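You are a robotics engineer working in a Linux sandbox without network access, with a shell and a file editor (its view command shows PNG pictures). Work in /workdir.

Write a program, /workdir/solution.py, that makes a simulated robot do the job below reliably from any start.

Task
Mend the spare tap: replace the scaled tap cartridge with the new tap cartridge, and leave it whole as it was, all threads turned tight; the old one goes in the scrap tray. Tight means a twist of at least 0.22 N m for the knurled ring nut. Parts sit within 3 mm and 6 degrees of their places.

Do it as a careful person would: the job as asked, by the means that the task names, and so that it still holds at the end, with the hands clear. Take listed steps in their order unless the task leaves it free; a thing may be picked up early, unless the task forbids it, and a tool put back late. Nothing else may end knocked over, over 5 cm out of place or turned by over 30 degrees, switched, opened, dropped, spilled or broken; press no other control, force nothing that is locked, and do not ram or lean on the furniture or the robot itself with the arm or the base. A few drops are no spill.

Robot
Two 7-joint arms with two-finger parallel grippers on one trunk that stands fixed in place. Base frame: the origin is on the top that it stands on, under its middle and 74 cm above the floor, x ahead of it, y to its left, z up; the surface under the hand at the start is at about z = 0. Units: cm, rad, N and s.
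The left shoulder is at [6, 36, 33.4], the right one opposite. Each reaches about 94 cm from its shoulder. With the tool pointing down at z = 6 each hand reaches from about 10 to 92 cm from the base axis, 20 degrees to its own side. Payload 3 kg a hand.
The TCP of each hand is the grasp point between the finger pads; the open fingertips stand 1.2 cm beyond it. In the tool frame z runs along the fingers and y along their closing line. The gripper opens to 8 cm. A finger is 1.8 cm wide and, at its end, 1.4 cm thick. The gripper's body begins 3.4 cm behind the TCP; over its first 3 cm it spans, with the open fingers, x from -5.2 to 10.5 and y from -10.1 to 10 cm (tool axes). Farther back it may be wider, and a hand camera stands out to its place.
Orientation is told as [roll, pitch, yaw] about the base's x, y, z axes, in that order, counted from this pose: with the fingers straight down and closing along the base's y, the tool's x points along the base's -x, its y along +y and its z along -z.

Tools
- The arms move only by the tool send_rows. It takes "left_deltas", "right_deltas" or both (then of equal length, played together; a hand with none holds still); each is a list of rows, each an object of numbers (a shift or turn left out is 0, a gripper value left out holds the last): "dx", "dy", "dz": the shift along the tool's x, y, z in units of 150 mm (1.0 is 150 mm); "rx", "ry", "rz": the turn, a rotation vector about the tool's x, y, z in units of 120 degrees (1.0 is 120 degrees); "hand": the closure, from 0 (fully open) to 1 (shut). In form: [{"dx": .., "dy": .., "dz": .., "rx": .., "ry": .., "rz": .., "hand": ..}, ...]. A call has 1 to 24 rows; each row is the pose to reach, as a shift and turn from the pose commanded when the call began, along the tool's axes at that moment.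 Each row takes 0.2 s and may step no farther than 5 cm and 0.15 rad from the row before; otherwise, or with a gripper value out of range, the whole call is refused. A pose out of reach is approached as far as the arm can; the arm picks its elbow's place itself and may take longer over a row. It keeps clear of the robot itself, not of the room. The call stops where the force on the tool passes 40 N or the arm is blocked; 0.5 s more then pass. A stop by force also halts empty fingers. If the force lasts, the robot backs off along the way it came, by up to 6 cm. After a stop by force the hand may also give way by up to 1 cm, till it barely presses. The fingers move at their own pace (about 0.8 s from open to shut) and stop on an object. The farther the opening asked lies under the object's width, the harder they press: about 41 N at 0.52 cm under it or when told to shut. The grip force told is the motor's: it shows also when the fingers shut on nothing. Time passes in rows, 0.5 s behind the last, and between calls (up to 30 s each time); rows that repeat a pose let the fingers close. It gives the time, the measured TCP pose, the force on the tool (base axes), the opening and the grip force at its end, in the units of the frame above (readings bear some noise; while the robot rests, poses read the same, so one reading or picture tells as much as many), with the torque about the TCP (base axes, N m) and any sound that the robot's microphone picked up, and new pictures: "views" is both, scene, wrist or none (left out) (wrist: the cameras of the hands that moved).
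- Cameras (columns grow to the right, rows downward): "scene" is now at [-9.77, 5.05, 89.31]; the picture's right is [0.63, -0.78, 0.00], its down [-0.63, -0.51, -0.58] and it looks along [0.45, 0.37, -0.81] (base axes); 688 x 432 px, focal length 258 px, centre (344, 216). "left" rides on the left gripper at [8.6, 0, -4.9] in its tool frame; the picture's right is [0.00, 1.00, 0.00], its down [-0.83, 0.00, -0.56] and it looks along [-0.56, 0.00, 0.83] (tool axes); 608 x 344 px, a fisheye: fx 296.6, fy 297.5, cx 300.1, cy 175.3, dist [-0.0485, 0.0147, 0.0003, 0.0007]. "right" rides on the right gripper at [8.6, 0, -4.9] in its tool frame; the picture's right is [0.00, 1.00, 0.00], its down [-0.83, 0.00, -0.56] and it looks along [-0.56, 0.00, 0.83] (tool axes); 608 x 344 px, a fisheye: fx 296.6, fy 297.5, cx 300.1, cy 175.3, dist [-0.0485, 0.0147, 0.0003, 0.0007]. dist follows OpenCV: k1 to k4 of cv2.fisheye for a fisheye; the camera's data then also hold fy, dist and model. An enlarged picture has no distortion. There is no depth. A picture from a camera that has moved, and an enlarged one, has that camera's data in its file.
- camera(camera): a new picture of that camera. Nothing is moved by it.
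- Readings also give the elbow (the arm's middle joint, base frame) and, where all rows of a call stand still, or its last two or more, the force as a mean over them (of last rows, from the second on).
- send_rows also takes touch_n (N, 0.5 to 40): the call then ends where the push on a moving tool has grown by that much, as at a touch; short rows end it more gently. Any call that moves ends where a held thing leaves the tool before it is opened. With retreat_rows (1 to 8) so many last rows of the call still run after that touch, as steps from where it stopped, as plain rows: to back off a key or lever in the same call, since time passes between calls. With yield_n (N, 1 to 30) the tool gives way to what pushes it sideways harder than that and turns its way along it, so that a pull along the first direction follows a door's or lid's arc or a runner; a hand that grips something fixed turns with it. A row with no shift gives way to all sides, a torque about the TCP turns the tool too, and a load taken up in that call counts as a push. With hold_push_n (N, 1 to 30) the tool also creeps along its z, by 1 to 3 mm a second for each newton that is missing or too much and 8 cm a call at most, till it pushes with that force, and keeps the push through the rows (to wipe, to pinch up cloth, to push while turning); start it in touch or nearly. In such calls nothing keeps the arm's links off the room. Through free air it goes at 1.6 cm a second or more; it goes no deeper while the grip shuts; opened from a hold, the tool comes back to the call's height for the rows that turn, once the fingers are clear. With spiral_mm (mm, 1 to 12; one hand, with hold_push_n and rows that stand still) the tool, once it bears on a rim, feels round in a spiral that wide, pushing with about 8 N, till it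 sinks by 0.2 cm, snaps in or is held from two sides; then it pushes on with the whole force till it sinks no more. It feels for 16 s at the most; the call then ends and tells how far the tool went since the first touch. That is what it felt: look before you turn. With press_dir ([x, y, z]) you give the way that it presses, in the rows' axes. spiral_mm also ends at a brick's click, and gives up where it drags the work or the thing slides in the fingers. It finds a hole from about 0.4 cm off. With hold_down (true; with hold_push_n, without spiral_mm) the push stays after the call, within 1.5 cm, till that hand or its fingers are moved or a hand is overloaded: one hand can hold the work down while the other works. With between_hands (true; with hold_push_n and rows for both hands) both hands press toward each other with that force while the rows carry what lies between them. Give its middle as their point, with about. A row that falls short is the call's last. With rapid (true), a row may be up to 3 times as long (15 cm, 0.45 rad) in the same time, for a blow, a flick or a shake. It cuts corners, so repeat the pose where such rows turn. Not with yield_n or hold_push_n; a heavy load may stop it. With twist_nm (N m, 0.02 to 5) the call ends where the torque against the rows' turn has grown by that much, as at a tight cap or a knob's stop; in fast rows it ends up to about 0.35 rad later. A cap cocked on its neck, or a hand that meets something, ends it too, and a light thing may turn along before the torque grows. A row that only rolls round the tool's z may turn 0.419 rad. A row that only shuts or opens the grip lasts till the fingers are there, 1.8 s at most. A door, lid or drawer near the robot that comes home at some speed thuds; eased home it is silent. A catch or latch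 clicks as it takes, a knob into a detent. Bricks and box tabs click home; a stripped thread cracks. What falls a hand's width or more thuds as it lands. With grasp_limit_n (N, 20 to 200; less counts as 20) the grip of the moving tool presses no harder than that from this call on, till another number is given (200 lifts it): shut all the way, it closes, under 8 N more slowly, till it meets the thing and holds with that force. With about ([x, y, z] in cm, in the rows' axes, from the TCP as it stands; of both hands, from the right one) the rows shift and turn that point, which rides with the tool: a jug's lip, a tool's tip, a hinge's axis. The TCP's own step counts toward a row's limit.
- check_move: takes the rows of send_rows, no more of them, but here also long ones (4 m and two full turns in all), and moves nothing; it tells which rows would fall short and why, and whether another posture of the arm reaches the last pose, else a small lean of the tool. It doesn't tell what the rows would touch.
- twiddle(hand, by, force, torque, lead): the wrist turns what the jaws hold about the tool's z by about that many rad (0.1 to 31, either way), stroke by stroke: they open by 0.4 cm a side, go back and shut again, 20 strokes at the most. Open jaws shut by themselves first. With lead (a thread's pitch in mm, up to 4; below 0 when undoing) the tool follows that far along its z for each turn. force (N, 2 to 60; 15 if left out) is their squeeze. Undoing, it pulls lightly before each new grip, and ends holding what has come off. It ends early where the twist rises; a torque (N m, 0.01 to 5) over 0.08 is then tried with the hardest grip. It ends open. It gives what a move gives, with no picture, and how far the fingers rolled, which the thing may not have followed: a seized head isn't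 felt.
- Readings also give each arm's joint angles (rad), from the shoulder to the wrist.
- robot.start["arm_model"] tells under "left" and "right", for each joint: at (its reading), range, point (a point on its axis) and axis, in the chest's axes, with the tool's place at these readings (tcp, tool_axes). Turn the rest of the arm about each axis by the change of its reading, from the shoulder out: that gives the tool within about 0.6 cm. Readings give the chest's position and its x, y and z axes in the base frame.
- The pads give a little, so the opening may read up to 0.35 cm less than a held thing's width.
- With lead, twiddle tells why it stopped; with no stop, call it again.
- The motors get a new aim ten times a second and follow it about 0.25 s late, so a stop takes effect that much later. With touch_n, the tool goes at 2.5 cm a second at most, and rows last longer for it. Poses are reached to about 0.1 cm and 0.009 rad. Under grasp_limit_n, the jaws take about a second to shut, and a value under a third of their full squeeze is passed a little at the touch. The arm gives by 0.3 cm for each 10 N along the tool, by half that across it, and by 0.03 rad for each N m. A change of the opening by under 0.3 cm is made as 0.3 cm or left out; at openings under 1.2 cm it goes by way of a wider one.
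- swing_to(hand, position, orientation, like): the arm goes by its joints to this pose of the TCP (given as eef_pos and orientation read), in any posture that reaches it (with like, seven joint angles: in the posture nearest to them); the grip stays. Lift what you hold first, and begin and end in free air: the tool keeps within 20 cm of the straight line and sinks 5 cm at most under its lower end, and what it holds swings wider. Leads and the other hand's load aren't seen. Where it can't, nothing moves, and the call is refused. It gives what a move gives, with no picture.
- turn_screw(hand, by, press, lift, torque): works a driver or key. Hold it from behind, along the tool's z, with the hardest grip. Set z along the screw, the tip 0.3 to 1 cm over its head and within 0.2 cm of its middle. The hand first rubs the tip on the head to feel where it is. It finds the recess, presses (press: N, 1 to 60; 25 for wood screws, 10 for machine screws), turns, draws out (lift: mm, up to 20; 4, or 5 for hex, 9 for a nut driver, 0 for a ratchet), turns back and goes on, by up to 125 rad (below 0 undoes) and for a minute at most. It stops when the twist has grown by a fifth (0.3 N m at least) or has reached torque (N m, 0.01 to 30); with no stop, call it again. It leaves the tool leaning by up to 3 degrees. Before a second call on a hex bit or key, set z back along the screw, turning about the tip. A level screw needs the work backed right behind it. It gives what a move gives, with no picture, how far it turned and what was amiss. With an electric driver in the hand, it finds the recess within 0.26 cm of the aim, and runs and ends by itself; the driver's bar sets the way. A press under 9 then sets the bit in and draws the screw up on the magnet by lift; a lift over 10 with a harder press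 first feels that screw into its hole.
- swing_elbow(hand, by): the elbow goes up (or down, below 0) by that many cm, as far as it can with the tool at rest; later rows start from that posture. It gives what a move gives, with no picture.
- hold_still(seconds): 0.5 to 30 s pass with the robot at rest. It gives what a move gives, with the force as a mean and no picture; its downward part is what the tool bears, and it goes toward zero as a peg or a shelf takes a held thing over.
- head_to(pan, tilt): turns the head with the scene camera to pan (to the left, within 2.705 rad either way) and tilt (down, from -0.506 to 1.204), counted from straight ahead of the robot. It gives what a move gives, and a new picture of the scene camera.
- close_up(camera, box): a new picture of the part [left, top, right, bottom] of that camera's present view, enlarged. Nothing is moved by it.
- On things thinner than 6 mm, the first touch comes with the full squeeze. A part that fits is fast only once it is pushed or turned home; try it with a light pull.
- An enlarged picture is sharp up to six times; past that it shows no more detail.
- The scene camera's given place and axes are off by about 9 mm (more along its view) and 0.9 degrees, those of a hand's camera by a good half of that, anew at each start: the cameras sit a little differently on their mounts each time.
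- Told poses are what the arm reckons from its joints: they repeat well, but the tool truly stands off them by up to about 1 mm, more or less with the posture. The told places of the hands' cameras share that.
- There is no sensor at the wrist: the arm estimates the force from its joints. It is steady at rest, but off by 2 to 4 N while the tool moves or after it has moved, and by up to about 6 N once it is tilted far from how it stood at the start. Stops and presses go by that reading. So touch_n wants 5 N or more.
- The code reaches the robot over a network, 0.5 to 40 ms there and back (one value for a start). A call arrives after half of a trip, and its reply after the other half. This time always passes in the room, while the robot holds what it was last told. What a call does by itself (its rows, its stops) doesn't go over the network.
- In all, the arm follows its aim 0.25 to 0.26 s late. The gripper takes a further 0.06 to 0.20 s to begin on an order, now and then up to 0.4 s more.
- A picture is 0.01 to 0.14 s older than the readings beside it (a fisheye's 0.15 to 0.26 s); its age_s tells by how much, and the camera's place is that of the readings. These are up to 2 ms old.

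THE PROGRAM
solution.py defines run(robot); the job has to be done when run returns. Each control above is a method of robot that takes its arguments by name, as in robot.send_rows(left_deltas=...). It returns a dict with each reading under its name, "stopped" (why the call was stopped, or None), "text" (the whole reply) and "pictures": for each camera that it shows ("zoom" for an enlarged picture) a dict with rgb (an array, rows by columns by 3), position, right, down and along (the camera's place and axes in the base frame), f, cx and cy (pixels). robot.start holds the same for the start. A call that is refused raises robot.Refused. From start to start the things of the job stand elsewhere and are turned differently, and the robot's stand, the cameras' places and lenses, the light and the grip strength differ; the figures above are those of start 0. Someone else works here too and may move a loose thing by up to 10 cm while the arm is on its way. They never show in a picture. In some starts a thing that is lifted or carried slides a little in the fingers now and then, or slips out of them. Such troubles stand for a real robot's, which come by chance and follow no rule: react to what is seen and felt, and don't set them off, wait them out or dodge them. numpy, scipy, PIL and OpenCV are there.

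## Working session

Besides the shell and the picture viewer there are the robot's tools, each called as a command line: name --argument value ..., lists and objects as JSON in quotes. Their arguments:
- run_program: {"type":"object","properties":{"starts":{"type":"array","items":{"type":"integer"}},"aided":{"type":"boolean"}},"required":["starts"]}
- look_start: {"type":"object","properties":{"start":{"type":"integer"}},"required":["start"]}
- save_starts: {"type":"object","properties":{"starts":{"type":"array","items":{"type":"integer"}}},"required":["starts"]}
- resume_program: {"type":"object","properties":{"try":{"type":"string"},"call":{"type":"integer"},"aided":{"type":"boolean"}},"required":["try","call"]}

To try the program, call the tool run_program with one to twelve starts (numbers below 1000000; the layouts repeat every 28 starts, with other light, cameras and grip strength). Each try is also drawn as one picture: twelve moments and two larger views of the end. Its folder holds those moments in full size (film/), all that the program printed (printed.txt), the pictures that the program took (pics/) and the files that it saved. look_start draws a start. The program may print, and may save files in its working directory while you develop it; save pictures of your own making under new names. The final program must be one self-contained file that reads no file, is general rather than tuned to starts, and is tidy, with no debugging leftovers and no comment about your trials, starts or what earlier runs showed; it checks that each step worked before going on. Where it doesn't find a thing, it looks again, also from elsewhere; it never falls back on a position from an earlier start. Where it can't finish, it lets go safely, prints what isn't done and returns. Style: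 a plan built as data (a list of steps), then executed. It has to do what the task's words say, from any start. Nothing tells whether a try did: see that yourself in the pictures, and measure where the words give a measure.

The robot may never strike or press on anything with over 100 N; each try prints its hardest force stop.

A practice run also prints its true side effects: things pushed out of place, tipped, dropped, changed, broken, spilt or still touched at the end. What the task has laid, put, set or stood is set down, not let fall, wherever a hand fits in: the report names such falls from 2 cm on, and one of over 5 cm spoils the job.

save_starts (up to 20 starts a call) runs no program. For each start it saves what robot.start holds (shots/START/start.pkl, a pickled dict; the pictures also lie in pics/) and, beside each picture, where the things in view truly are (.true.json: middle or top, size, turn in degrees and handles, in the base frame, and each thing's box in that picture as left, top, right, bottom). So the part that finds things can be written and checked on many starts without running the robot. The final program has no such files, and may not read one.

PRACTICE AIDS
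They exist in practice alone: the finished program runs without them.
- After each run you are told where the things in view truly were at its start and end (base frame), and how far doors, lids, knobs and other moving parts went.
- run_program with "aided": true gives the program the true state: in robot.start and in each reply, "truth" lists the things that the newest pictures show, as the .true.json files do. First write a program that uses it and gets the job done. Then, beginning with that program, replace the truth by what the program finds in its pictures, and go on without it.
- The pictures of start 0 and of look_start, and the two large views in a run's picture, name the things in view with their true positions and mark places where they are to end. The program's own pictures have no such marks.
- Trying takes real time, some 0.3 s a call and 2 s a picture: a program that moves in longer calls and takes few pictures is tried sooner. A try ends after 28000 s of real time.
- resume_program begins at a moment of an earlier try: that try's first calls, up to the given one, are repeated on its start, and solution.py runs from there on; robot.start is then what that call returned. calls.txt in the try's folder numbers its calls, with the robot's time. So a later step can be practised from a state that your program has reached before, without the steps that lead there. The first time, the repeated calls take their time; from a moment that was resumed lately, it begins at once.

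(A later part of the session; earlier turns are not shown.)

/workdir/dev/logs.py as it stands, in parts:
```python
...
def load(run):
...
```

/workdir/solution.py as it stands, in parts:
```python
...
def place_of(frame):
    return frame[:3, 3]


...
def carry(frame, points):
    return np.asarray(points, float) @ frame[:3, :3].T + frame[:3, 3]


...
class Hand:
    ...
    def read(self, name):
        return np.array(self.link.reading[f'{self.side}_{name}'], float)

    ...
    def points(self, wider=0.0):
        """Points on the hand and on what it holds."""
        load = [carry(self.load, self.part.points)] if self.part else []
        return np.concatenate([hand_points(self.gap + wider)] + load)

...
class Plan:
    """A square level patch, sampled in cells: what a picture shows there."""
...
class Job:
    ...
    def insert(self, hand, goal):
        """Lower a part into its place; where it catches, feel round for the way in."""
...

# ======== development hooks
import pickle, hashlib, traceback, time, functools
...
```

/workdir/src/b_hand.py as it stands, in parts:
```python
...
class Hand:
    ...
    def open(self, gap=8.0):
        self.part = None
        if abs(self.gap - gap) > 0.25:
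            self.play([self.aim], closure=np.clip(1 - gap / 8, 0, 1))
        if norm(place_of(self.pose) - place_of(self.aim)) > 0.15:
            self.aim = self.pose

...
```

```bash
cd /workdir && sed -n 1,330p src/g_job.py
```

```text
# ---------------------------------------------------------------- what is known of the table

class Room:
    def __init__(self, hands):
        self.tap = self.tray = self.plan = self.bare = None
        self.mounted = [OLD, NUT, DOME, HANDLE]
        self.loose = {}                                 # the poses of the other parts, unless they are held
        self.fixtures = [Block(pose((*hand.shoulder, 0)), (0, 0), 9.0, 30.0) for hand in hands]
        self.fixtures.append(Block(pose((-5, 0, 0)), (0, 0), 10.0, 30.0))           # the head's post

    def places(self):
        return {**{part: self.tap @ part.seat for part in self.mounted}, **self.loose}

    def solids(self, without=None):
        """The (shape, pose) of all that may hide a part."""
        return ([(shape, self.tap) for shape in (BODY, BASE, SPOUT)]
                + [(part.shape, frame) for part, frame in self.places().items() if part is not without])

    def stack(self):
        """The top of the tap, as it stands now."""
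        return Group([(BODY, np.eye(4))] + [(part.shape, part.seat) for part in self.mounted], [(SPOUT, self.tap)])

    def obstacles(self, without=None):
        tap = [Block(self.tap, (5.5, 4.5), 0, 2.1), Block(self.tap, (1.1, 6.8), 0, 0.9),
               Block(self.tap, (0, 0), 2.4, 11.2), Block(self.tap @ pose((7, 0, 0)), (6.7, 0), 1.15, 9.9)]
        tray = [] if self.tray is None else [Block(self.tray, TRAY_HALF, 0, 2.3)]
        parts = [Heap(carry(frame, part.points), 0.1) for part, frame in self.places().items() if part is not without]
        return tap + self.fixtures + parts + tray

    def chart(self, triples):
        """Note what else stands about, and where the table is bare."""
        points = np.concatenate([relief(triple) for triple in triples])
        known = np.any([(thing.beside(points) < 2.0) & (points[:, 2] < thing.top + 3) for thing in self.obstacles()], 0)
        if not known.all():
            self.fixtures.append(Heap(points[~known], 0.3))
        self.plan = Plan(place_of(self.tap), 36, 0.5)
        busy = [self.plan.of(view, blur(np.abs(view.detail), 1.5)) + 1 - self.plan.of(view, view.clear)
                for triple in triples for view in triple]
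        self.bare = cv2.distanceTransform(np.uint8(np.min(busy, 0) < 0.018), cv2.DIST_L2, 5) * self.plan.cell

    def way(self, hand, goal):
        """The lowest way to a goal that keeps the hand and its load clear of everything."""
        obstacles, points = self.obstacles(), hand.points()
        start, end = place_of(hand.aim)[2], place_of(goal)[2]
        for level in np.arange(min(start, end), 46, 1.5):
            up, over = raised(hand.aim, max(level - start, 0)), raised(goal, max(level - end, 0))
            poses = [up] + hand.route([over], 2.0, 0.2, start=up)
            if all(clearance(obstacles, carry(frame, points)) > 1.8 for frame in poses):
                break
        return [frame for frame, rise in ((up, level - start), (over, level - end)) if rise > 0] + [goal]


# ---------------------------------------------------------------- the job

class Job:
    REST = {'left': pose((22, 72, 46), -0.6), 'right': pose((36, -22, 44), 0.4)}
    HOVER = pose((0, 0, 8))
    SEEN = 0.17         # the least score of a fit that is believed

    def __init__(self, robot):
        link = Link(robot)
        self.hands = self.right, self.left = Hand(link, 'right'), Hand(link, 'left')
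        self.room = Room(self.hands)
        self.lost = set()                               # parts that have to be searched for
        self.setbacks = 0                               # in the present step
        self.dice = np.random.default_rng(0)

    def ranked(self, options):
        """Options (cost, ...) with the cheapest first; after a setback the order is shaken, to try something else."""
        return sorted(options, key=lambda option: option[0] + self.dice.normal(0, 0.5 * self.setbacks))

    # ------------------------------------------------------------ getting about

    def can_go(self, hand, *goals):
        return hand.suits(*goals) and hand.reaches(*self.room.way(hand, goals[0]), *goals[1:])

    def travel(self, hand, goal):
        hand.move(*self.room.way(hand, goal))

    def withdraw(self, hand):
        rest = self.REST[hand.side]
        if apart(hand.aim, rest) > 1:
            self.travel(hand, rest)

    def engage(self, hand):
        """Give the table to one hand."""
        self.withdraw(self.left if hand is self.right else self.right)
        if not hand.calibrated:
            self.calibrate_on_tap(hand)

    def vantages(self, hand, point, distance):
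        """Move the hand's camera to one place after another from which it looks at a point."""
        taken = []
        while True:
            obstacles, options = self.room.obstacles(), []
            for yaw in ALL_ROUND:
                for pitch in (0.0, 0.3):
                    goal = pose(point, yaw) @ pitched(pitch)
                    goal = goal @ pose(-place_of(hand.CAMERA) - distance * hand.CAMERA[:3, 2])
                    fresh = all(abs(wrap(yaw - other)) > 0.9 for other in taken)
                    if fresh and hand.suits(goal) and clearance(obstacles, carry(goal, hand.points())) > 2:
                        options.append((0.3 * hand.turn_to(goal) + abs(pitch - 0.2), goal))
            goal = next((goal for _, goal in self.ranked(options)[:10] if self.can_go(hand, goal)), None)
            if goal is None:
                return
            self.travel(hand, goal)
            taken.append(yaw_of(goal))
            yield goal

    # ------------------------------------------------------------ looking

    def overview(self, x, y, yaw, pitch):
        """Three views from high up, a few cm apart."""
        views = []
        for dx, dy in ((0, -6.5), (5, -3), (0, 0)):
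            eye = pose((x + dx, y + dy, 46), yaw) @ pitched(pitch)
            self.right.move(eye @ pose(-place_of(Hand.CAMERA)))
            views.append(self.right.view())
        return views[::-1]

    def survey(self):
        """Find the tap, the tray, the new cartridge and all that is in the way."""
        room, hand = self.room, self.right
        for each in (self.left, hand):
            each.open()
            each.move(raised(each.aim, max(43 - place_of(each.aim)[2], 0)))
        self.left.move(self.REST['left'])
        triples = [self.overview(24, 7, 0, 0.3)]
        for station in ((24, 27, 0, 0.3), (33, 20, 0.5, 0.5), (20, 18, 0, 0.1)):
            triples.append(self.overview(*station))
            if self.find_tap(triples[-2][:2] + triples[-1]):
                break
        else:
            raise Setback('the tap was not found')
        self.calibrate_on_dots()
        triples.append(self.overview(32, 44, 4.1, 0.55))
        views = [view for triple in triples for view in triple]
        for view in views:
            view.frame = view.told @ hand.mount
        room.tray = find_tray(views, place_of(room.tap), 35)
        found = self.best_of(find_standing(views[::2], NEW, place_of(room.tap), 36, room.solids()), NEW)
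        if found is not None:
            room.loose[NEW] = found
        room.chart(triples)
        if room.tray is None:
            self.search_tray(hand, place_of(room.tap), 35)
        if found is None:
            self.search(NEW, place_of(room.tap))

    def find_tap(self, views):
        plan = Plan((36, 22, 0), 28, 0.5)
        column = Shape([(0, 2), (2.35, 2), (2.35, 13), (1.9, 13.4)] + [(radius, 13.4 + z) for radius, z in HUB])
        for _, foot in plan.peaks(scan(views, column, np.eye(4), plan, 0.3), 3, 5):
            top = foot + carry(HANDLE.seat, DOTS.mean(0))
            dots = find_dots(self.right.zoom(top, 6), top, 3)
            if dots is not None:
                self.room.tap = pose_from_dots(*dots) @ inv(HANDLE.seat)
                return True
        return False

    def calibrate_on_dots(self):
        """Learn how the right camera sits, from the handle's dots seen from several sides."""
        room, hand = self.room, self.right
        dots = carry(room.tap @ HANDLE.seat, DOTS)
        top, views, sightings = dots.mean(0), [], []
        for shift, yaw in (((0, 0, 13), 0), ((0, 3, 5), 0), ((0, 0, 6), PI / 2), ((0, 3, 5), PI), ((0, 0, 13), PI)):
            hand.move(pose(top + shift, yaw))
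            views.append(hand.zoom(top, 0.7 * shift[2]))
            seen = find_dots(views[-1], top, 3)
            if seen is not None:
                sightings.append((views[-1], views[-1].project(seen)))
        if len(sightings) < 4:
            raise Setback("the handle's dots were not seen from all sides")
        hand.mount, dots, misfit = solve_mount(sightings, dots)
        if misfit > 0.05:
            raise Setback('the views of the handle disagree')
        hand.calibrated = True
        for view in views:
            view.frame = view.told @ hand.mount
        room.tap = pose_from_dots(*dots) @ inv(HANDLE.seat)
        whole = Group([(BASE, np.eye(4)), (BODY, np.eye(4)), (DOME.shape, DOME.seat)],
                      [(SPOUT, room.tap), (HANDLE.shape, room.tap @ HANDLE.seat)])
        room.tap = refine(views, whole, room.tap, (0.3, 0.3, 0, 0, 0, 0.05))[0]

    def calibrate_on_tap(self, hand):
        """Learn how a camera sits, from its view of the tap, whose place is known."""
        room = self.room
        whole = Group(room.stack().members + [(BASE, np.eye(4))], [(SPOUT, room.tap)])
        for _ in self.vantages(hand, carry(room.tap, (0, 0, 9)), 23):
            view = hand.zoom(carry(room.tap, (0, 0, 9)), 9)
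            plan = Plan(place_of(room.tap), 2, 0.2)
            foot = plan.points.reshape(-1, 3)[scan([view], whole, pose(yaw=yaw_of(room.tap)), plan, 0.2).argmax()]
            seen, score = refine([view], whole, pose(foot, yaw_of(room.tap)), (0.6, 0.6, 0.9, 0.009, 0.009, 0.009),
                                 view.frame, reach=0.45)
            if score > self.SEEN:
                hand.mount, hand.calibrated = inv(view.told) @ room.tap @ inv(seen) @ view.frame, True
                return
        raise Setback(f'the {hand.side} camera did not find the tap')

    def sight_tap(self, hand):
        """Renew the tap's axis from where the hand is; gives the view."""
        room = self.room
        view = hand.zoom(carry(room.tap, (0, 0, 13)), 3.8)
        frame, score = refine([view], room.stack(), room.tap, (0.15, 0.15, 0, 0, 0, 0), reach=0.15)
        if score > self.SEEN and apart(frame, room.tap) < 0.3:
            room.tap = frame
        return view

    def best_of(self, found, part):
        """Of poses with scores, the best that is believable and not inside something else."""
        obstacles = self.room.obstacles(part)[:4]
        found = [(score, frame) for score, frame in found
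                 if score > self.SEEN and clearance(obstacles, carry(frame, part.points)) > -0.5]
        return max(found, key=lambda pair: pair[0], default=(0, None))[1]

    def locate(self, hand, part):
        """Renew a loose part's pose from where the hand is, or else search for it."""
        room, guess = self.room, self.room.loose[part]
        view = hand.zoom(carry(guess, (0, 0, part.height / 2)), 6 if part.keyed else 4.5)
        frame = self.best_of(find_standing([view], part, place_of(guess) * [1, 1, 0], 2.5, room.solids(part)), part)
        if frame is None:
            return self.search(part, place_of(guess))
        room.loose[part] = frame

    def search(self, part, centre):
        """Look for a part from several places, near a point at first and then all round it."""
        room, hand = self.room, self.right
        self.engage(hand)
        centre, views = centre * [1, 1, 0], []
        for shift in ((0, 0), (-14, 0), (0, -18), (0, 18), (14, 0)):
            middle = centre + [*shift, 0]
            near = []
            for _ in self.vantages(hand, middle, 32):
                near.append(hand.zoom(middle, 16))
                frame = self.best_of(find_standing(near, part, middle, 14, room.solids(part)), part)
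                if frame is not None:
                    room.loose[part] = frame
                    return self.lost.discard(part)
                if len(near) == 3:
                    break
        raise Failure(f'the {part.name} was not found')

    def search_tray(self, hand, centre, reach):
        views = []
        for _ in self.vantages(hand, centre * [1, 1, 0], 32):
            views.append(hand.view())
            tray = find_tray(views, centre, reach)
            if tray is not None:
                self.room.tray = tray
                return
        raise Failure('the scrap tray was not found')

    def sight_load(self, hand):
        """Renew the pose of a part in the fingers, where it may have slid."""
        part, frame = hand.part, hand.pose
        view = hand.zoom(carry(frame @ hand.load, (0, 0, part.height / 2)), 4.2)
        view.screens = view.screens[:1]
        freedom, best = (0.3, 0.1, 0.3, 0.01, 0.05, 0.02 * part.keyed), (None, 0)
        for x, z, pitch in sorted(grid([0, -0.6, 0.6], [0, -0.6, -1.2], [0, -0.2, 0.2]), key=norm):
            start = frame @ pose((x, 0, z), lean=(0, pitch)) @ hand.load
            best = max(best, refine([view], part.shape, start, freedom, frame), key=lambda fit: fit[1])
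            if best[1] > 0.3:
                break
        if best[1] < self.SEEN:
            raise Setback(f'the {part.name} does not sit in the fingers as it should')
        hand.load = inv(frame) @ best[0]

    # ------------------------------------------------------------ picking up

    def choose_grasp(self, hand, part, square):
        """A hand pose in the part's frame, with the width there; a square grasp is one fit for mounting."""
        frame, obstacles, options = self.room.places()[part], self.room.obstacles(part), []
        if part in self.room.mounted:
            obstacles = self.room.fixtures
        for rank, (height, width, yaws) in enumerate(part.grips[:1] if square else part.grips):
            points = hand_points(width + 2.0)
            for yaw, pitch in grid(yaws, [0] if square else [0, 0.25, -0.25, 0.5, -0.5]):
                grasp = pose((0, 0, height), yaw) @ pitched(pitch)
                goal = frame @ grasp
                if not hand.suits(goal) or carry(goal, points)[:, 2].min() < 0.2:
                    continue
                if square and part.keyed and not hand.suits(self.room.tap @ part.seat @ grasp):
                    continue
                room = min(clearance(obstacles, carry(goal @ pose((0, 0, back)), points)) for back in (0, 4))
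                if room > 0.4:
                    askew = abs(wrap(yaw)) if part is HANDLE else 0
                    options.append((rank + askew + 3 * abs(pitch) + 0.15 * hand.turn_to(goal) - min(room, 2), grasp, width))
        for _, grasp, width in self.ranked(options)[:12]:
            if self.can_go(hand, frame @ grasp @ self.HOVER, frame @ grasp):
                return grasp, width
        return None

    def pick(self, hand, part, square):
        """Grip a part and lift it. False if this hand has no grasp for it."""
        room = self.room
        self.engage(hand)
        for _ in range(4):
            choice, frame = self.choose_grasp(hand, part, square), room.places()[part]
            if choice is None:
                return False
            grasp, width = choice
            self.travel(hand, frame @ grasp @ self.HOVER)
            there = hand.aim
            if part in room.mounted:
                self.sight_tap(hand)
            else:
                self.locate(hand, part)
            seen = room.places()[part]
            if not part.keyed:
                seen = pose(place_of(seen) - place_of(frame)) @ frame
            if hand.aim is there and apart(seen, frame) < 0.5 and abs(yaw_of(inv(frame) @ seen)) < 0.15:
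                break
        else:
            raise Setback(f'the {part.name} does not stay in one place')
        goal = seen @ grasp
        hand.open(width + 2.0)
        hand.move(goal @ pose((0, 0, 1.0)), step=1.0, touch_n=9)
        hand.settle(goal @ pose((0, 0, 1.0)))
        hand.move(goal, step=0.3, touch_n=9)
        hand.width = width
        hand.shut()
        if not hand.grips():
            raise Setback(f'the fingers missed the {part.name}')
        if part in room.mounted:
            self.lift_off(hand, part)
        else:
            del room.loose[part]
            hand.part, hand.load = part, inv(hand.pose) @ seen
```

```bash
cd /workdir && sed -n '331,$p' src/g_job.py
```

```text
            hand.move(raised(hand.aim, 2.0), step=1.0)
        return True

    def lift_off(self, hand, part):
        """Draw a gripped part off the tap."""
        room, rise = self.room, 0.0
        if part is NUT:
            rise = self.unscrew(hand)
        hand.part, hand.load = part, pose((0, 0, -part.grips[0][0]), yaw_of(inv(hand.aim) @ room.tap @ part.seat))
        top = 11.2 if part.seat[2, 3] < 10 else TAP_TOP
        if hand.feel(raised(hand.aim, 0.8), 32, 0.2):
            hand.part = None
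            raise Setback(f'the {part.name} does not come off')
        room.mounted.remove(part)
        hand.move(raised(hand.aim, top - part.seat[2, 3] - rise), step=1.0, touch_n=20)

    def regrip_nut(self, hand, rise, wrist, force):
        """Open, turn the wrist back to this angle and take the nut again, square on the tap's axis."""
        hand.open(hand.width + 1.4)
        hand.roll(hand.sense * (wrist - hand.wrist))
        hand.settle(pose(carry(self.room.tap @ NUT.seat, (0, 0, NUT.grips[0][0] + rise)), yaw_of(hand.aim)))
        hand.shut(force)
        if not hand.grips():
            raise Setback('the fingers missed the ring nut')

    def unscrew(self, hand):
        """Turn the nut until a light pull lifts it; gives how high it then is over its seat."""
        low, high = hand.wrist_range + [0.45, -0.45]
        rise = 0.0
        for _ in range(9):
            self.regrip_nut(hand, rise, high, 200)
            start = hand.aim
            if rise > THREAD - 0.01:
                if not hand.feel(raised(start, 0.7), 12, 0.15):
                    return rise + 0.7
                hand.move(start)
            gain = min(PITCH * (high - low) / (2 * PI), THREAD - rise)
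            if hand.roll(high - low, gain)['short']:
                raise Setback('the ring nut does not turn')
            rise += gain
        raise Setback('the ring nut does not come off')

    def hold(self, hand, part):
        """Get a part square into one hand; if it is ill placed for that, first move it to a better place."""
        for _ in range(3):
            if part in self.lost:
                self.search(part, place_of(self.room.loose[part]))
            holder = next((each for each in self.hands if each.part is part), None)
            if holder is None and self.pick(hand, part, True):
                return
            holder = holder or next((each for each in self.hands if self.pick(each, part, False)), None)
            if holder is None:
                raise Setback(f'no hand can get at the {part.name}')
            self.set_aside(holder, hand)
        raise Setback(f'the {part.name} could not be taken squarely')

    # ------------------------------------------------------------ setting down

    def choose_spot(self, hand, taker):
        """A pose on the bare table for the held part, with room all round, where the taker reaches it."""
        room, part = self.room, hand.part
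        obstacles = room.obstacles() + [Block(room.tray, (0, 0), 3.0, 8.8)]
        cells, bare = room.plan.points[::3, ::3].reshape(-1, 3), room.bare[::3, ::3].ravel()
        cells, bare = cells[bare > 2.5], bare[bare > 2.5]
        free = np.min([thing.beside(cells) - (6 if thing.top > 4 else 0) for thing in obstacles], 0)
        strain = np.array([max(each.stretch(pose(cell)) for each in (hand, taker)) for cell in cells])
        costs = (0.12 * norm(cells - place_of(room.tap), axis=1) - 0.8 * np.minimum(free, 7) - np.minimum(bare, 4)
                 + 40 * np.maximum(strain - 0.88, 0))
        points, checks = hand.points(2.0), 0
        for _, cell in self.ranked(zip(costs, cells))[:150]:
            options = []
            for yaw in ALL_ROUND:
                spot = pose(cell, yaw)
                goal = spot @ inv(hand.load)
                if hand.suits(goal) and hand.wrist_room(goal) > 0.7 and carry(goal, hand_points(3))[:, 2].min() > 0.1:
                    foot = min(thing.beside(carry(spot, part.points)).min() for thing in obstacles)
                    space = min(clearance(obstacles, carry(goal, points)), foot)
                    if space > 1.2:
                        options.append((0.25 * hand.turn_to(goal) - space - 0.2 * min(foot, 6), spot, goal))
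            for _, spot, goal in self.ranked(options)[:2]:
                if self.can_go(hand, raised(goal, 3), goal):
                    return spot
                checks += 1
            if checks > 24:
                break
        raise Setback(f'there is no room for the {part.name}')

    def set_down(self, hand, spot):
        """Lower the held part until it stands, let go, and see where it is."""
        part = hand.part
        self.sight_load(hand)
        goal = spot @ inv(hand.load)
        hand.move(raised(goal, 0.6), step=1.0, touch_n=8)
        for _ in range(2):
            touched = hand.feel(raised(goal, -0.6), 6, 0.12)
            over = place_of(hand.pose)[2] - place_of(goal)[2]
            if over < 0.3:
                break
        if not touched or over > 0.45:
            raise Setback(f'the {part.name} did not come to stand')
        self.room.loose[part] = pose((*place_of(hand.pose @ hand.load)[:2], place_of(spot)[2]), yaw_of(spot))
        hand.open(hand.gap + 2.0)
        hand.move(hand.aim @ self.HOVER, step=2.0)
        self.locate(hand, part)

    def set_aside(self, hand, taker):
        self.sight_load(hand)
        spot = self.choose_spot(hand, taker)
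        self.travel(hand, raised(spot @ inv(hand.load), 3))
        self.set_down(hand, spot)

    def choose_tray_spot(self, hand):
        room, options = self.room, []
        obstacles, points = room.obstacles()[:-1], hand.points(2.0)
        for x, y, yaw in grid(span(3.4, 1.7), span(1.7, 1.7), ALL_ROUND):
            spot = room.tray @ pose((x, y, TRAY_FLOOR), yaw)
            goal = spot @ inv(hand.load)
            if hand.suits(goal):
                space = clearance(obstacles, carry(goal, points))
                if space > 0.6:
                    options.append((0.3 * np.hypot(x, 2 * y) + 0.15 * hand.turn_to(goal) - min(space, 2), spot, goal))
        return next((spot for _, spot, goal in self.ranked(options)[:16] if self.can_go(hand, raised(goal, 4), goal)), None)

    def reach_tray(self, hand):
        """Carry the held part to a spot over the tray, wherever that now is. None if the hand cannot get there."""
        room = self.room
        for _ in range(4):
            spot, before = self.choose_tray_spot(hand), room.tray
            if spot is None:
                return None
            self.travel(hand, raised(spot @ inv(hand.load), 4))
            tray = find_tray([hand.view()], place_of(before), 12)
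            if tray is not None and apart(tray, before) < 0.8:
                return spot
            self.search_tray(hand, place_of(before), 14)
        raise Setback('the tray does not stay in one place')

    def in_tray(self, part):
        frame = self.room.loose.get(part)
        return frame is not None and Block(self.room.tray, TRAY_HALF, 0, 0).beside(place_of(frame)) < -1.5

    # ------------------------------------------------------------ the steps of the plan

    def take_off(self, part):
        if part in self.room.mounted:
            self.hold(self.right, part)
        if self.right.part:
            self.set_aside(self.right, self.right)
        if part in self.lost:
            self.search(part, place_of(self.room.loose[part]))

    def scrap(self, part):
        for hand in self.hands:
            if self.in_tray(part) and part not in self.lost:
                return
            self.hold(hand, part)
            self.sight_load(hand)
            spot = self.reach_tray(hand)
            if spot is not None:
                self.set_down(hand, spot)
        if not self.in_tray(part):
            raise Setback(f'the {part.name} is not in the tray')

    def mount(self, part):
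        room, hand = self.room, self.right
        self.hold(hand, part)
        self.sight_load(hand)
        seat = raised(part.seat, THREAD if part is NUT else 0)
        if not part.keyed:
            wrist = hand.wrist_range[0] + 0.5 if part is NUT else np.clip(hand.wrist, -2.5, 1)
            seat = seat @ pose(yaw=hand.sense * (wrist - hand.wrist_at(room.tap @ seat @ inv(hand.load))))
        entry = (11.2 if part is NEW else TAP_TOP) - seat[2, 3]
        self.travel(hand, raised(room.tap @ seat @ inv(hand.load), entry + 2.0))
        self.sight_load(hand)
        self.sight_tap(hand)
        goal = room.tap @ seat @ inv(hand.load)
        hand.move(raised(goal, entry + 0.4), step=1.0)
        hand.settle(raised(goal, entry + 0.4))
        self.insert(hand, goal)
        if part is DOME:
            hand.press(20)
        if part is NUT:
            self.screw_home(hand)
        hand.open(hand.gap + 2.0)
        room.mounted.append(part)
        hand.move(raised(hand.aim, 7.0), step=2.0)
        self.check_seat(hand, part)

    def insert(self, hand, goal):
        """Lower a part into its place; where it catches, feel round for the way in."""
        for _ in range(3):
            hand.feel(raised(goal, -0.4), 6, 0.25)
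            if place_of(hand.pose)[2] - place_of(goal)[2] > 0.3:
                hand.press(8, spiral_mm=3)
            if place_of(hand.pose)[2] - place_of(goal)[2] < 0.3:
                return
            goal = pose((*place_of(hand.pose)[:2], place_of(goal)[2]), yaw_of(goal), lean_of(goal))
        raise Setback(f'the {hand.part.name} does not go into its place')

    def screw_home(self, hand):
        """Start the nut under a light push, run it down, and tighten it."""
        low, high = hand.wrist_range + [0.45, -0.45]
        turned = high - hand.wrist
        hand.roll(-turned, step=0.3, hold_push_n=6)
        for _ in range(7):
            rise = max(THREAD - PITCH * turned / (2 * PI), 0)
            self.regrip_nut(hand, rise, low, 27)
            reply = hand.roll(low - high, -min(PITCH * (high - low) / (2 * PI), rise), twist_nm=0.35)
            turned += hand.wrist - low
            if reply['stopped'] and turned > 15 or turned > 22:
                break
        self.regrip_nut(hand, 0, -2.0, 27)
        twists = [hand.read('wrist_torque')[2]]
        for _ in range(10):
            hand.roll(-0.08)
            twists.append(hand.read('wrist_torque')[2])
        hand.open(hand.gap + 2.0)
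        twists.append(hand.read('wrist_torque')[2])
        self.twists = np.round(twists, 2), round(turned, 1)

    def check_seat(self, hand, part):
        """See that a part sits level and at its height on the tap."""
        room = self.room
        seat = room.tap @ part.seat
        view = hand.zoom(carry(seat, (0, 0, part.height - 1.5)), 4.0)
        frame, score = refine([view], part.among(room.solids(part)), seat, part.limit((0.02, 0.02, 0.3, 0.03, 0.03, 0.05)))
        off = inv(seat) @ frame
        self.seat = np.round([*place_of(off), tilt_of(off), yaw_of(off), score], 2)
        if score < self.SEEN or norm(place_of(off)) > 0.2 or tilt_of(off) > 0.08 or abs(yaw_of(off)) > 0.08:
            raise Setback(f'the {part.name} is not on its seat')

    def clear_away(self):
        for hand in self.hands:
            self.withdraw(hand)

    # ------------------------------------------------------------ setbacks

    def recover(self):
        """Come free, and take note of a part that may have fallen."""
        for hand in self.hands:
            part = hand.part
            if part and not hand.grips():
                self.room.loose[part] = pose((*place_of(hand.pose)[:2], 0))
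                self.lost.add(part)
            if part is None or not hand.grips():
                hand.open(min(max(hand.gap, hand.width) + 1.5, 8))
            if place_of(hand.aim)[2] < 24:
                hand.move(raised(hand.aim, 6), step=1.0, touch_n=25)

    def attempt(self, step):
        for self.setbacks in range(4):
            try:
                if self.setbacks:
                    self.recover()
                return step.action(self, *step.parts)
            except Setback as setback:
                print(f'{step.title}: {setback}')
        raise Failure('it went wrong too often')


Step = namedtuple('Step', 'title action parts', defaults=[()])

PLAN = [
    Step('look the table over', Job.survey),
    Step('take the handle off', Job.take_off, [HANDLE]),
    Step('take the dome cover off', Job.take_off, [DOME]),
    Step('unscrew the ring nut', Job.take_off, [NUT]),
    Step('put the scaled cartridge in the scrap tray', Job.scrap, [OLD]),
    Step('put the new cartridge in', Job.mount, [NEW]),
    Step('screw the ring nut on tight', Job.mount, [NUT]),
    Step('press the dome cover on', Job.mount, [DOME]),
    Step('put the handle on', Job.mount, [HANDLE]),
    Step('take the hands away', Job.clear_away),
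]


def run(robot):
    job = Job(robot)
    for number, step in enumerate(PLAN):
        try:
            job.attempt(step)
        except Failure as failure:
            print(f'Stopped: {failure}. Not done: ' + '; '.join(rest.title for rest in PLAN[number:]))
            return
    print('The tap is mended.')
```

run_program --starts '[0,1,2,14]' --aided true

```text
start 0: the program ran to its end; ended at 196 s after 147 calls; force stops 1, the hardest at 44 N; side effects: none; picture: runs/022_start0/film.png
truly, at the start (base frame, cm): new tap cartridge middle [24.6, 32.5, 4.2], turned -102.0 degrees; tap handle middle [35.5, 28.9, 15.0], turned -90.0 degrees; dome cover middle [35.5, 25.5, 12.3], turned -90.0 degrees; scrap tray top [22.8, 11.2, 0.4], turned 11.0 degrees; filter housing middle [39.1, 69.0, 6.9], turned -90.0 degrees; filter housing middle [30.3, 69.0, 6.9], turned -90.0 degrees; pump unit middle [52.5, -9.5, 7.6], turned -90.0 degrees; filter housing middle [21.5, 69.0, 6.9], turned -90.0 degrees; leaflet middle [57.6, 20.7, 13.3], turned -103.0 degrees; turned pump stand middle [52.5, -9.5, 5.0], turned -90.0 degrees; soap flask middle [43.5, -11.5, 5.6], turned -90.0 degrees
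truly, at the end (base frame, cm): new tap cartridge middle [24.6, 32.5, 4.2], turned -102.0 degrees; tap handle middle [12.0, -5.9, 1.7], turned -31.0 degrees; knurled ring nut middle [9.7, 17.6, 1.2], turned 24.0 degrees; dome cover middle [34.1, 9.1, 1.1], turned 149.0 degrees; scaled tap cartridge middle [35.3, 25.5, 10.8], turned -90.0 degrees; scrap tray top [22.8, 11.2, 0.4], turned 11.0 degrees; scrap tray middle [22.8, 11.2, 1.1], turned 11.0 degrees; brush pot middle [28.5, -3.0, 2.4], turned -90.0 degrees; pump head middle [27.0, -13.8, 1.1], turned -90.0 degrees; filter housing middle [21.5, 69.0, 6.9], turned -90.0 degrees; knob brush middle [2.0, -19.7, 4.0], turned -94.0 degrees; filter housing middle [30.3, 69.0, 6.9], turned -90.0 degrees; pump collar middle [35.0, -13.0, 1.0], turned -90.0 degrees; filter housing middle [39.1, 69.0, 6.9], turned -90.0 degrees; pressure meter middle [14.0, 79.1, 2.7], turned -90.0 degrees; flush stopper middle [14.0, 73.9, 2.3], turned -90.0 degrees
unscrew the ring nut: the right hand was held up: stopped in row 24 (right hand): the force on the tool passed its limit at 44 N (the readings are from after the stop); the commanded pose is now the measured one
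unscrew the ring nut: the right hand was held up: out of reach
unscrew the ring nut: the right hand was held up: out of reach
unscrew the ring nut: the right hand was held up: out of reach
Stopped: it went wrong too often. Not done: unscrew the ring nut; put the scaled cartridge in the scrap tray; put the new cartridge in; screw the ring nut on tight; press the dome cover on; put the handle on; take the hands away
real 264

start 1: the program ran to its end; ended at 87 s after 74 calls; force stops 4, the hardest at 53 N; side effects: tap handle is still touched; mixer leaflet is still touched; picture: runs/022_start1/film.png
truly, at the start (base frame, cm): new tap cartridge middle [24.5, 35.3, 4.2], turned -129.0 degrees; tap handle middle [35.5, 28.9, 15.0], turned -90.0 degrees; dome cover middle [35.5, 25.5, 12.3], turned -90.0 degrees; scrap tray top [23.6, 15.0, 0.4], turned -15.0 degrees; pump unit middle [52.5, -9.5, 7.6], turned -90.0 degrees; leaflet middle [53.8, 30.1, 13.3], turned -103.0 degrees; turned pump stand middle [52.5, -9.5, 5.0], turned -90.0 degrees; filter housing middle [39.1, 69.0, 6.9], turned -90.0 degrees; filter housing middle [30.3, 69.0, 6.9], turned -90.0 degrees; soap flask middle [43.5, -11.5, 5.6], turned -90.0 degrees; filter housing middle [21.5, 69.0, 6.9], turned -90.0 degrees
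truly, at the end (base frame, cm): new tap cartridge middle [24.5, 35.3, 4.2], turned -129.0 degrees; tap handle middle [63.8, 6.7, 22.0], turned -31.0 degrees; knurled ring nut middle [35.5, 25.5, 11.5], turned -90.0 degrees; dome cover middle [35.5, 25.5, 12.3], turned -90.0 degrees; scaled tap cartridge middle [35.3, 25.5, 10.8], turned -90.0 degrees; scrap tray top [23.6, 15.0, 0.4], turned -15.0 degrees; leaflet middle [64.6, 21.2, 13.3], turned -81.0 degrees; pump unit middle [52.5, -9.5, 7.6], turned -90.0 degrees; turned pump stand middle [52.5, -9.5, 5.0], turned -90.0 degrees; soap flask middle [43.5, -11.5, 5.6], turned -90.0 degrees; leaflet middle [67.9, -29.5, 13.3], turned -90.0 degrees; filter housing middle [21.5, 69.0, 6.9], turned -90.0 degrees; filter housing middle [30.3, 69.0, 6.9], turned -90.0 degrees; rail bow middle [52.4, -31.0, 7.5], turned -90.0 degrees; filter housing middle [39.1, 69.0, 6.9], turned -90.0 degrees; pump collar middle [35.0, -13.0, 1.0], turned -90.0 degrees
take the handle off: the right hand was held up: stopped in row 15 (right hand): the force on the tool passed its limit at 53 N (the readings are from after the stop); the commanded pose is now the measured one
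take the handle off: the right hand was held up: stopped in row 3 (right hand): the force on the tool passed its limit at 44 N (the readings are from after the stop); the commanded pose is now the measured one
take the handle off: the right hand was held up: stopped in row 4 (right hand): the force on the tool passed its limit at 50 N (the readings are from after the stop); the commanded pose is now the measured one
take the handle off: the right hand was held up: stopped in row 4 (right hand): the force on the tool passed its limit at 47 N (the readings are from after the stop); the commanded pose is now the measured one
Stopped: it went wrong too often. Not done: take the handle off; take the dome cover off; unscrew the ring nut; put the scaled cartridge in the scrap tray; put the new cartridge in; screw the ring nut on tight; press the dome cover on; put the handle on; take the hands away
real 134

start 2: the program ran to its end; ended at 500 s after 397 calls; force stops 0; side effects: none; picture: runs/022_start2/film.png
truly, at the start (base frame, cm): new tap cartridge middle [24.4, 41.7, 4.2], turned -99.0 degrees; tap handle middle [35.5, 28.9, 15.0], turned -90.0 degrees; dome cover middle [35.5, 25.5, 12.3], turned -90.0 degrees; scrap tray top [20.5, 28.4, 0.4], turned -90.0 degrees; filter housing middle [39.1, 69.0, 6.9], turned -90.0 degrees; filter housing middle [30.3, 69.0, 6.9], turned -90.0 degrees; filter housing middle [21.5, 69.0, 6.9], turned -90.0 degrees; pump unit middle [52.5, -9.5, 7.6], turned -90.0 degrees; leaflet middle [54.8, 26.3, 13.3], turned -82.0 degrees; turned pump stand middle [52.5, -9.5, 5.0], turned -90.0 degrees; soap flask middle [43.5, -11.5, 5.6], turned -90.0 degrees
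truly, at the end (base frame, cm): new tap cartridge middle [35.4, 25.5, 10.8], turned -89.0 degrees; tap handle middle [23.7, 13.6, 1.7], turned 3.0 degrees; dome cover middle [35.5, 25.5, 12.4], turned -72.0 degrees; scaled tap cartridge middle [20.7, 24.9, 4.6], turned -29.0 degrees; scrap tray top [20.5, 28.4, 0.4], turned -90.0 degrees; brush pot middle [28.5, -3.0, 2.4], turned -90.0 degrees; scrap tray middle [20.5, 28.4, 1.1], turned -90.0 degrees; pump head middle [27.0, -13.8, 1.1], turned -90.0 degrees; pump collar middle [35.0, -13.0, 1.0], turned -90.0 degrees; leaflet middle [54.8, 26.3, 13.3], turned -82.0 degrees; soap flask middle [43.5, -11.5, 5.6], turned -90.0 degrees; pump unit middle [52.5, -9.5, 7.6], turned -90.0 degrees; turned pump stand middle [52.5, -9.5, 5.0], turned -90.0 degrees; filter housing middle [21.5, 69.0, 6.9], turned -90.0 degrees; filter housing middle [30.3, 69.0, 6.9], turned -90.0 degrees; filter housing middle [39.1, 69.0, 6.9], turned -90.0 degrees
press the dome cover on: the dome cover left the fingers
press the dome cover on: the fingers missed the dome cover
press the dome cover on: the dome cover does not stay in one place
press the dome cover on: the dome cover does not stay in one place
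Stopped: it went wrong too often. Not done: press the dome cover on; put the handle on; take the hands away
real 631

start 14: the program ran to its end; ended at 109 s after 89 calls; force stops 0; side effects: tap dome is still touched; picture: runs/022_start14/film.png
truly, at the start (base frame, cm): new tap cartridge middle [20.7, 28.7, 4.2], turned 41.0 degrees; tap handle middle [35.5, 28.9, 15.0], turned -90.0 degrees; dome cover middle [35.5, 25.5, 12.3], turned -90.0 degrees; scrap tray top [33.5, 41.2, 0.4], turned 95.0 degrees; pump unit middle [52.5, -9.5, 7.6], turned -90.0 degrees; turned pump stand middle [52.5, -9.5, 5.0], turned -90.0 degrees; leaflet middle [53.2, 21.1, 13.3], turned -92.0 degrees; filter housing middle [39.1, 69.0, 6.9], turned -90.0 degrees; filter housing middle [30.3, 69.0, 6.9], turned -90.0 degrees; scrap tray middle [33.5, 41.2, 1.1], turned 95.0 degrees; soap flask middle [43.5, -11.5, 5.6], turned -90.0 degrees; filter housing middle [21.5, 69.0, 6.9], turned -90.0 degrees; rail bow middle [52.4, -31.0, 7.5], turned -90.0 degrees; leaflet middle [67.9, -29.5, 13.3], turned -90.0 degrees; pump collar middle [35.0, -13.0, 1.0], turned -90.0 degrees
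truly, at the end (base frame, cm): new tap cartridge middle [20.7, 28.7, 4.2], turned 41.0 degrees; tap handle middle [23.9, 15.0, 1.7], turned -30.0 degrees; knurled ring nut middle [35.5, 25.5, 11.5], turned -90.0 degrees; dome cover middle [35.5, 25.4, 28.9], turned -90.0 degrees; scaled tap cartridge middle [35.4, 25.5, 10.8], turned -90.0 degrees; scrap tray top [33.5, 41.2, 0.4], turned 95.0 degrees; leaflet middle [53.2, 21.1, 13.3], turned -92.0 degrees; scrap tray middle [33.5, 41.2, 1.1], turned 95.0 degrees; filter housing middle [21.5, 69.0, 6.9], turned -90.0 degrees; filter housing middle [30.3, 69.0, 6.9], turned -90.0 degrees; brush pot middle [28.5, -3.0, 2.4], turned -90.0 degrees; filter housing middle [39.1, 69.0, 6.9], turned -90.0 degrees; pump unit middle [52.5, -9.5, 7.6], turned -90.0 degrees; pressure meter middle [14.0, 79.1, 2.7], turned -90.0 degrees; flush stopper middle [14.0, 73.9, 2.3], turned -90.0 degrees; soap flask middle [43.5, -11.5, 5.6], turned -90.0 degrees
take the dome cover off: the dome cover does not sit in the fingers as it should
take the dome cover off: the dome cover does not sit in the fingers as it should
take the dome cover off: the dome cover does not sit in the fingers as it should
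take the dome cover off: the dome cover does not sit in the fingers as it should
Stopped: it went wrong too often. Not done: take the dome cover off; unscrew the ring nut; put the scaled cartridge in the scrap tray; put the new cartridge in; screw the ring nut on tight; press the dome cover on; put the handle on; take the hands away
real 168
```

```bash
cd /workdir && cat dev/lg.py dev/logs.py dev/vis.py; ls runs/022_start0; cat > dev/ev.py <<'E'
import sys, pickle, numpy as np
np.set_printoptions(precision=2, suppress=True, linewidth=200)
run = sys.argv[1]; depth = int(sys.argv[2]) if len(sys.argv) > 2 else 2
ev = pickle.load(open(f'/workdir/runs/{run}/ev.pkl', 'rb'))
for e in sorted(ev, key=lambda e: (e['n0'], e['path'].count('/'))):
    if e['path'].count('/') < depth:
        print('  ' * e['path'].count('/') + e['name'], f"{e['n0']+1}-{e['n']} t={e['clock']:.0f} cpu={e['cpu']:.1f}", e['fits'], e['err'] or '')
E
python3 dev/ev.py 022_start0 3
```

```text
import pickle,sys,numpy as np
np.set_printoptions(precision=2,suppress=True,linewidth=220)
L=pickle.load(open(f'runs/{sys.argv[1]}/log.pkl','rb'))
a,b=(int(sys.argv[2]),int(sys.argv[3])) if len(sys.argv)>3 else (0,9999)
for r in L:
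    if not a<=r['n']<=b: continue
    rp=r['reply']; ar=r['args']; side='left' if 'left_deltas' in ar or ar.get('camera')=='left' else 'right'
    extra=[l for l in rp['text'].split('\n') if not l.startswith(('left_','right_','chest','head','clock')) and 'joints allow' not in l]
    opts={k:v for k,v in ar.items() if 'deltas' not in k}
    rows=ar.get(side+'_deltas')
    s=f"{r['n']} {r['real']:.0f} {r['tag'][:14]} {r['name'][:5]} {side[0]} {len(rows) if rows else ''} {opts or ''}"
    if r['name'] in('send_rows','twiddle') : s+=f" t{rp['clock']} {rp[side+'_eef_pos']} {rp[side+'_orientation']} F{rp[side+'_contact_force']} Tz{rp[side+'_wrist_torque'][2]} g{rp[side+'_finger_gap']} q7 {rp[side+'_joint angles'][6]}"
    print(s,' | '.join(extra)[:int(sys.argv[4]) if len(sys.argv)>4 else 260])
import pickle,glob,hashlib,cv2,numpy as np,os
def load(run):
    L=pickle.load(open(f'/workdir/runs/{run}/log.pkl','rb'))
    idx=f'/workdir/runs/{run}/md5.pkl'
    if not os.path.exists(idx):
        pickle.dump({hashlib.md5(np.ascontiguousarray(cv2.imread(f)[...,::-1]).tobytes()).hexdigest():f for f in glob.glob(f'/workdir/runs/{run}/pics/*.png')},open(idx,'wb'))
    m=pickle.load(open(idx,'rb'))
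    for r in L:
        for p in r['reply']['pictures'].values(): p['file']=m.get(p['md5'])
    return L
def pic(r):
    p=dict(next(iter(r['reply']['pictures'].values()))); p['rgb']=cv2.imread(p['file'])[...,::-1].copy(); return p
def pics(L,tag=''): return [r for r in L if r['reply']['pictures'] and r['tag'].startswith(tag)]
import sys,json,glob; sys.path.insert(0,'/workdir/dev')
from logs import *; from mont import mont
for f in ('a_base','c_view','b_hand','d_room'): exec(compile(open(f'/workdir/src/{f}.py').read(),f,'exec'))
np.set_printoptions(precision=3,suppress=True,linewidth=200)
def oldpic(run,n):
    f=glob.glob(f'/workdir/runs/{run}_start0/pics/{n:03d}_*.png')[0]; p=json.load(open(f[:-3]+'json')); p['rgb']=cv2.imread(f)[...,::-1].copy(); return p
def draw(view,items,crop=None,gain=1.0,up=1):
    im=np.clip(view.rgb[...,::-1]*gain,0,255).astype(np.uint8).copy()
    if up>1: im=cv2.resize(im,None,fx=up,fy=up,interpolation=cv2.INTER_CUBIC)
    allp=[]
    for (shape,frame),col in zip(items,[(0,255,0),(255,0,255),(0,255,255),(255,255,0)]*5):
        px=(view.project(carry(frame,shape.outline(view,frame)[0]))+0.5)*up-0.5; allp.append(px)
        for u,v in px: cv2.circle(im,(int(round(u*16)),int(round(v*16))),14,col,-1,cv2.LINE_AA,4)
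    if crop and len(np.concatenate(allp)):
        px=np.concatenate(allp); c=(px.min(0)+px.max(0))/2; h=(px.max(0)-px.min(0)).max()/2*1.15+10
        im=cv2.getRectSubPix(im,(int(2*h),int(2*h)),tuple(map(float,c))); im=cv2.resize(im,(crop,crop),interpolation=cv2.INTER_AREA)
    return cv2.rotate(im,cv2.ROTATE_180)
calls.txt
ev.pkl
film
film.png
log.pkl
pics
printed.txt
room.pkl
solution.py
survey 1-46 t=40 cpu=11.8 [np.float64(0.08)] 
  overview 4-12 t=10 cpu=0.1 [] 
  overview 13-21 t=16 cpu=0.1 [] 
  find_tap 22-22 t=16 cpu=0.8 [] 
  calibrate_on_dots 23-37 t=32 cpu=1.0 [np.float64(0.3)] 
  overview 38-46 t=40 cpu=0.1 [np.float64(0.3)] 
take_off:handle 47-69 t=81 cpu=1.1 [np.float64(0.48)] 
  hold:right:handle 47-57 t=67 cpu=0.4 [np.float64(0.19)] 
    pick:right:handle 47-57 t=67 cpu=0.4 [np.float64(0.19)] 
  set_aside:right:right 58-69 t=81 cpu=0.7 [np.float64(0.48)] 
    sight_load:right 58-59 t=68 cpu=0.1 [np.float64(0.36)] 
    choose_spot:right:right 60-60 t=68 cpu=0.3 [np.float64(0.36)] 
    travel:right 61-61 t=73 cpu=0.0 [np.float64(0.36)] 
    set_down:right 62-69 t=81 cpu=0.2 [np.float64(0.48)] 
take_off:dome cover 70-92 t=111 cpu=0.9 [np.float64(0.04)] 
  hold:right:dome cover 70-80 t=97 cpu=0.3 [np.float64(0.3)] 
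    pick:right:dome cover 70-80 t=97 cpu=0.3 [np.float64(0.3)] 
  set_aside:right:right 81-92 t=111 cpu=0.6 [np.float64(0.04)] 
    sight_load:right 81-82 t=98 cpu=0.1 [np.float64(0.44)] 
    choose_spot:right:right 83-83 t=98 cpu=0.1 [np.float64(0.44)] 
    travel:right 84-84 t=103 cpu=0.0 [np.float64(0.44)] 
    set_down:right 85-92 t=111 cpu=0.3 [np.float64(0.04)] 
take_off:ring nut 93-132 t=177 cpu=1.4 [np.float64(0.44)] Setback('the right hand was held up: stopped in row 24 (right hand): the force on the tool passed its limit at 44 N (the readings are from after the stop); the commanded pose is now the measured one')
  hold:right:ring nut 93-126 t=169 cpu=0.4 [np.float64(0.26)] 
    pick:right:ring nut 93-126 t=169 cpu=0.4 [np.float64(0.26)] 
  set_aside:right:right 127-132 t=177 cpu=1.0 [np.float64(0.44)] Setback('the right hand was held up: stopped in row 24 (right hand): the force on the tool passed its limit at 44 N (the readings are from after the stop); the commanded pose is now the measured one')
    sight_load:right 127-128 t=170 cpu=0.1 [np.float64(0.44)] 
    choose_spot:right:right 129-131 t=170 cpu=0.9 [np.float64(0.44)] 
    travel:right 132-132 t=177 cpu=0.1 [np.float64(0.44)] Setback('the right hand was held up: stopped in row 24 (right hand): the force on the tool passed its limit at 44 N (the readings are from after the stop); the commanded pose is now the measured one')
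recover 133-133 t=180 cpu=0.0 [np.float64(0.44)] 
take_off:ring nut 134-143 t=192 cpu=0.5 [np.float64(0.4)] Setback('the right hand was held up: out of reach')
  set_aside:right:right 134-143 t=192 cpu=0.5 [np.float64(0.4)] Setback('the right hand was held up: out of reach')
    sight_load:right 134-135 t=181 cpu=0.1 [np.float64(0.42)] 
    choose_spot:right:right 136-136 t=181 cpu=0.3 [np.float64(0.42)] 
    travel:right 137-137 t=185 cpu=0.0 [np.float64(0.42)] 
    set_down:right 138-143 t=192 cpu=0.1 [np.float64(0.4)] Setback('the right hand was held up: out of reach')
recover 144-145 t=194 cpu=0.0 [np.float64(0.4)] Setback('the right hand was held up: out of reach')
recover 146-147 t=196 cpu=0.0 [np.float64(0.4)] Setback('the right hand was held up: out of reach')
```

View /workdir/runs/022_start0/film.png

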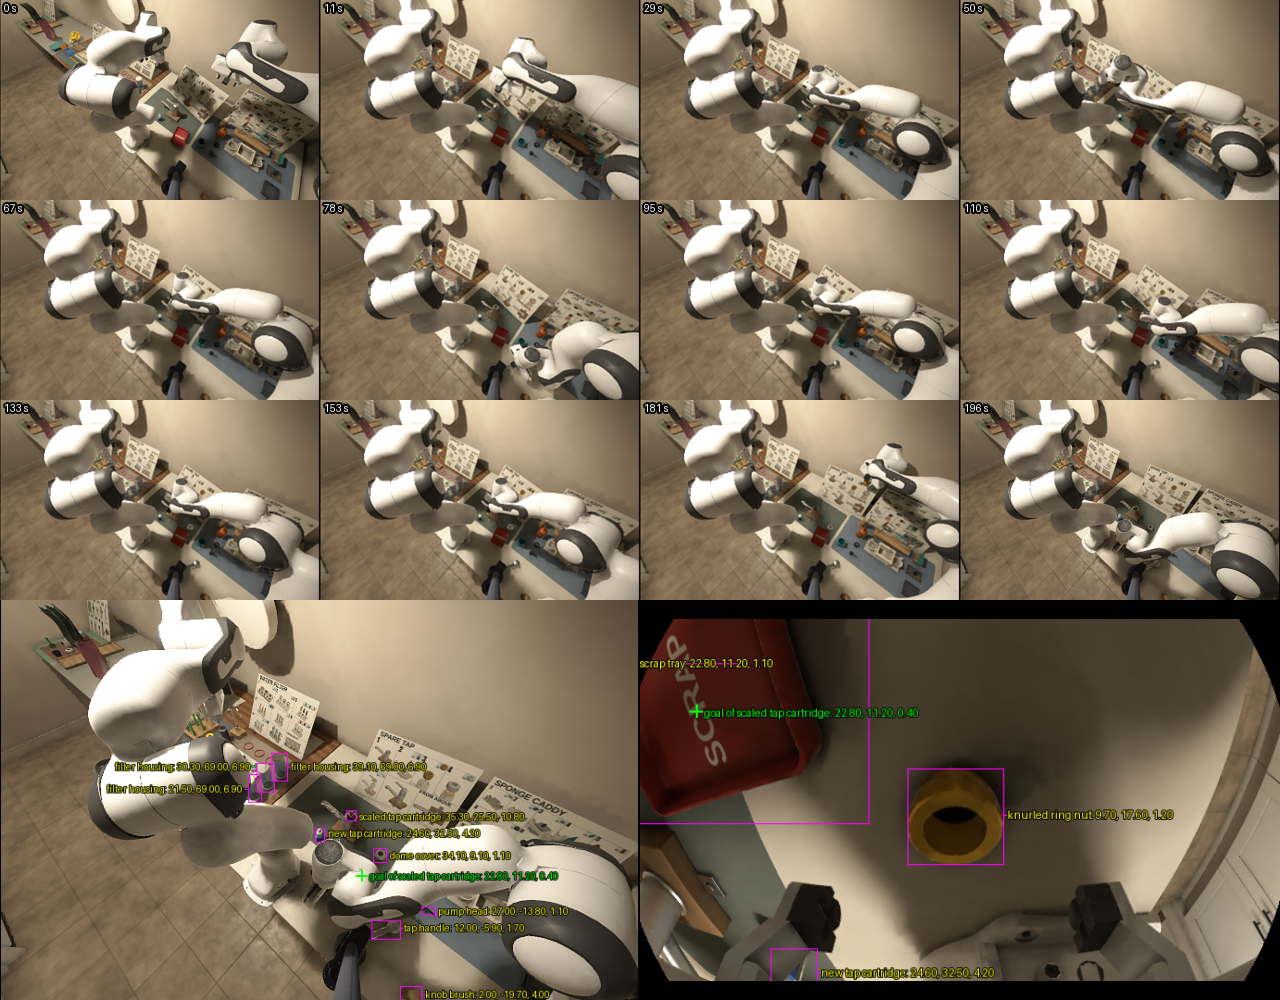

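```bash
cd /workdir && cat > dev/chart.py <<'E'
import sys, pickle, numpy as np, cv2
sys.path.insert(0,'/workdir/dev')
from logs import *; from mont import mont
exec(open('/workdir/solution.py').read().split('# ======== development hooks')[0])
ims=[]
for run in sys.argv[2:]:
    R=pickle.load(open(f'/workdir/runs/{run}/room.pkl','rb')); ev=pickle.load(open(f'/workdir/runs/{run}/ev.pkl','rb'))
    st=[e for e in ev if e['name']=='survey'][-1]['state']
    S=8
    def px(p): return (int((62-p[1])*S), int((72-p[0])*S))
    im=np.full((80*S,80*S,3),60,np.uint8)
    plan=Plan(place_of(st['tap']),36,0.5)
    for p,b in zip(plan.points.reshape(-1,3),R['bare'].ravel()):
        u,v=px(p); c=int(min(b,5)*30+80) if b>0 else 0
        cv2.rectangle(im,(u-2,v-2),(u+2,v+2),(c,c,c),-1)
    if R['pts'] is not None:
        P=R['pts'][np.argsort(R['pts'][:,2])]
        col=cv2.applyColorMap(np.uint8(np.clip(P[:,2]*10,0,255))[:,None],cv2.COLORMAP_JET)[:,0]
        for p,c in zip(P,col): cv2.circle(im,px(p),2,tuple(map(int,c)),-1)
    cv2.circle(im,px(place_of(st['tap'])),int(2.4*S),(255,0,255),2)
    cv2.polylines(im,[np.array([px(p) for p in carry(st['tray'],[(6.75,5,0),(-6.75,5,0),(-6.75,-5,0),(6.75,-5,0)])])],True,(0,0,255),2)
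    seen=set()
    for e in ev:
        for n,f in (e['state'] or {}).get('loose',{}).items():
            k=(n,round(f[0,3]/3),round(f[1,3]/3))
            if k in seen: continue
            seen.add(k); cv2.circle(im,px(place_of(f)),int(2*S),(0,255,0),2); cv2.putText(im,n[:4],px(place_of(f)),0,0.5,(0,255,255),1)
    for x in range(0,71,10): cv2.putText(im,str(x),(2,px((x,0))[1]),0,0.4,(255,255,0),1)
    for y in range(-10,61,10): cv2.putText(im,str(y),(px((0,y))[0],80*S-4),0,0.4,(255,255,0),1)
    cv2.putText(im,run,(40,20),0,0.6,(0,255,255),2)
    ims.append(im)
while len(ims)%2: ims.append(ims[0]*0)
cv2.imwrite(sys.argv[1],np.vstack([np.hstack(ims[i:i+2]) for i in range(0,len(ims),2)]))
E
python3 dev/chart.py pics/ch.png 022_start0 022_start1 022_start2 022_start14 && echo ok
```

```text
ok
```

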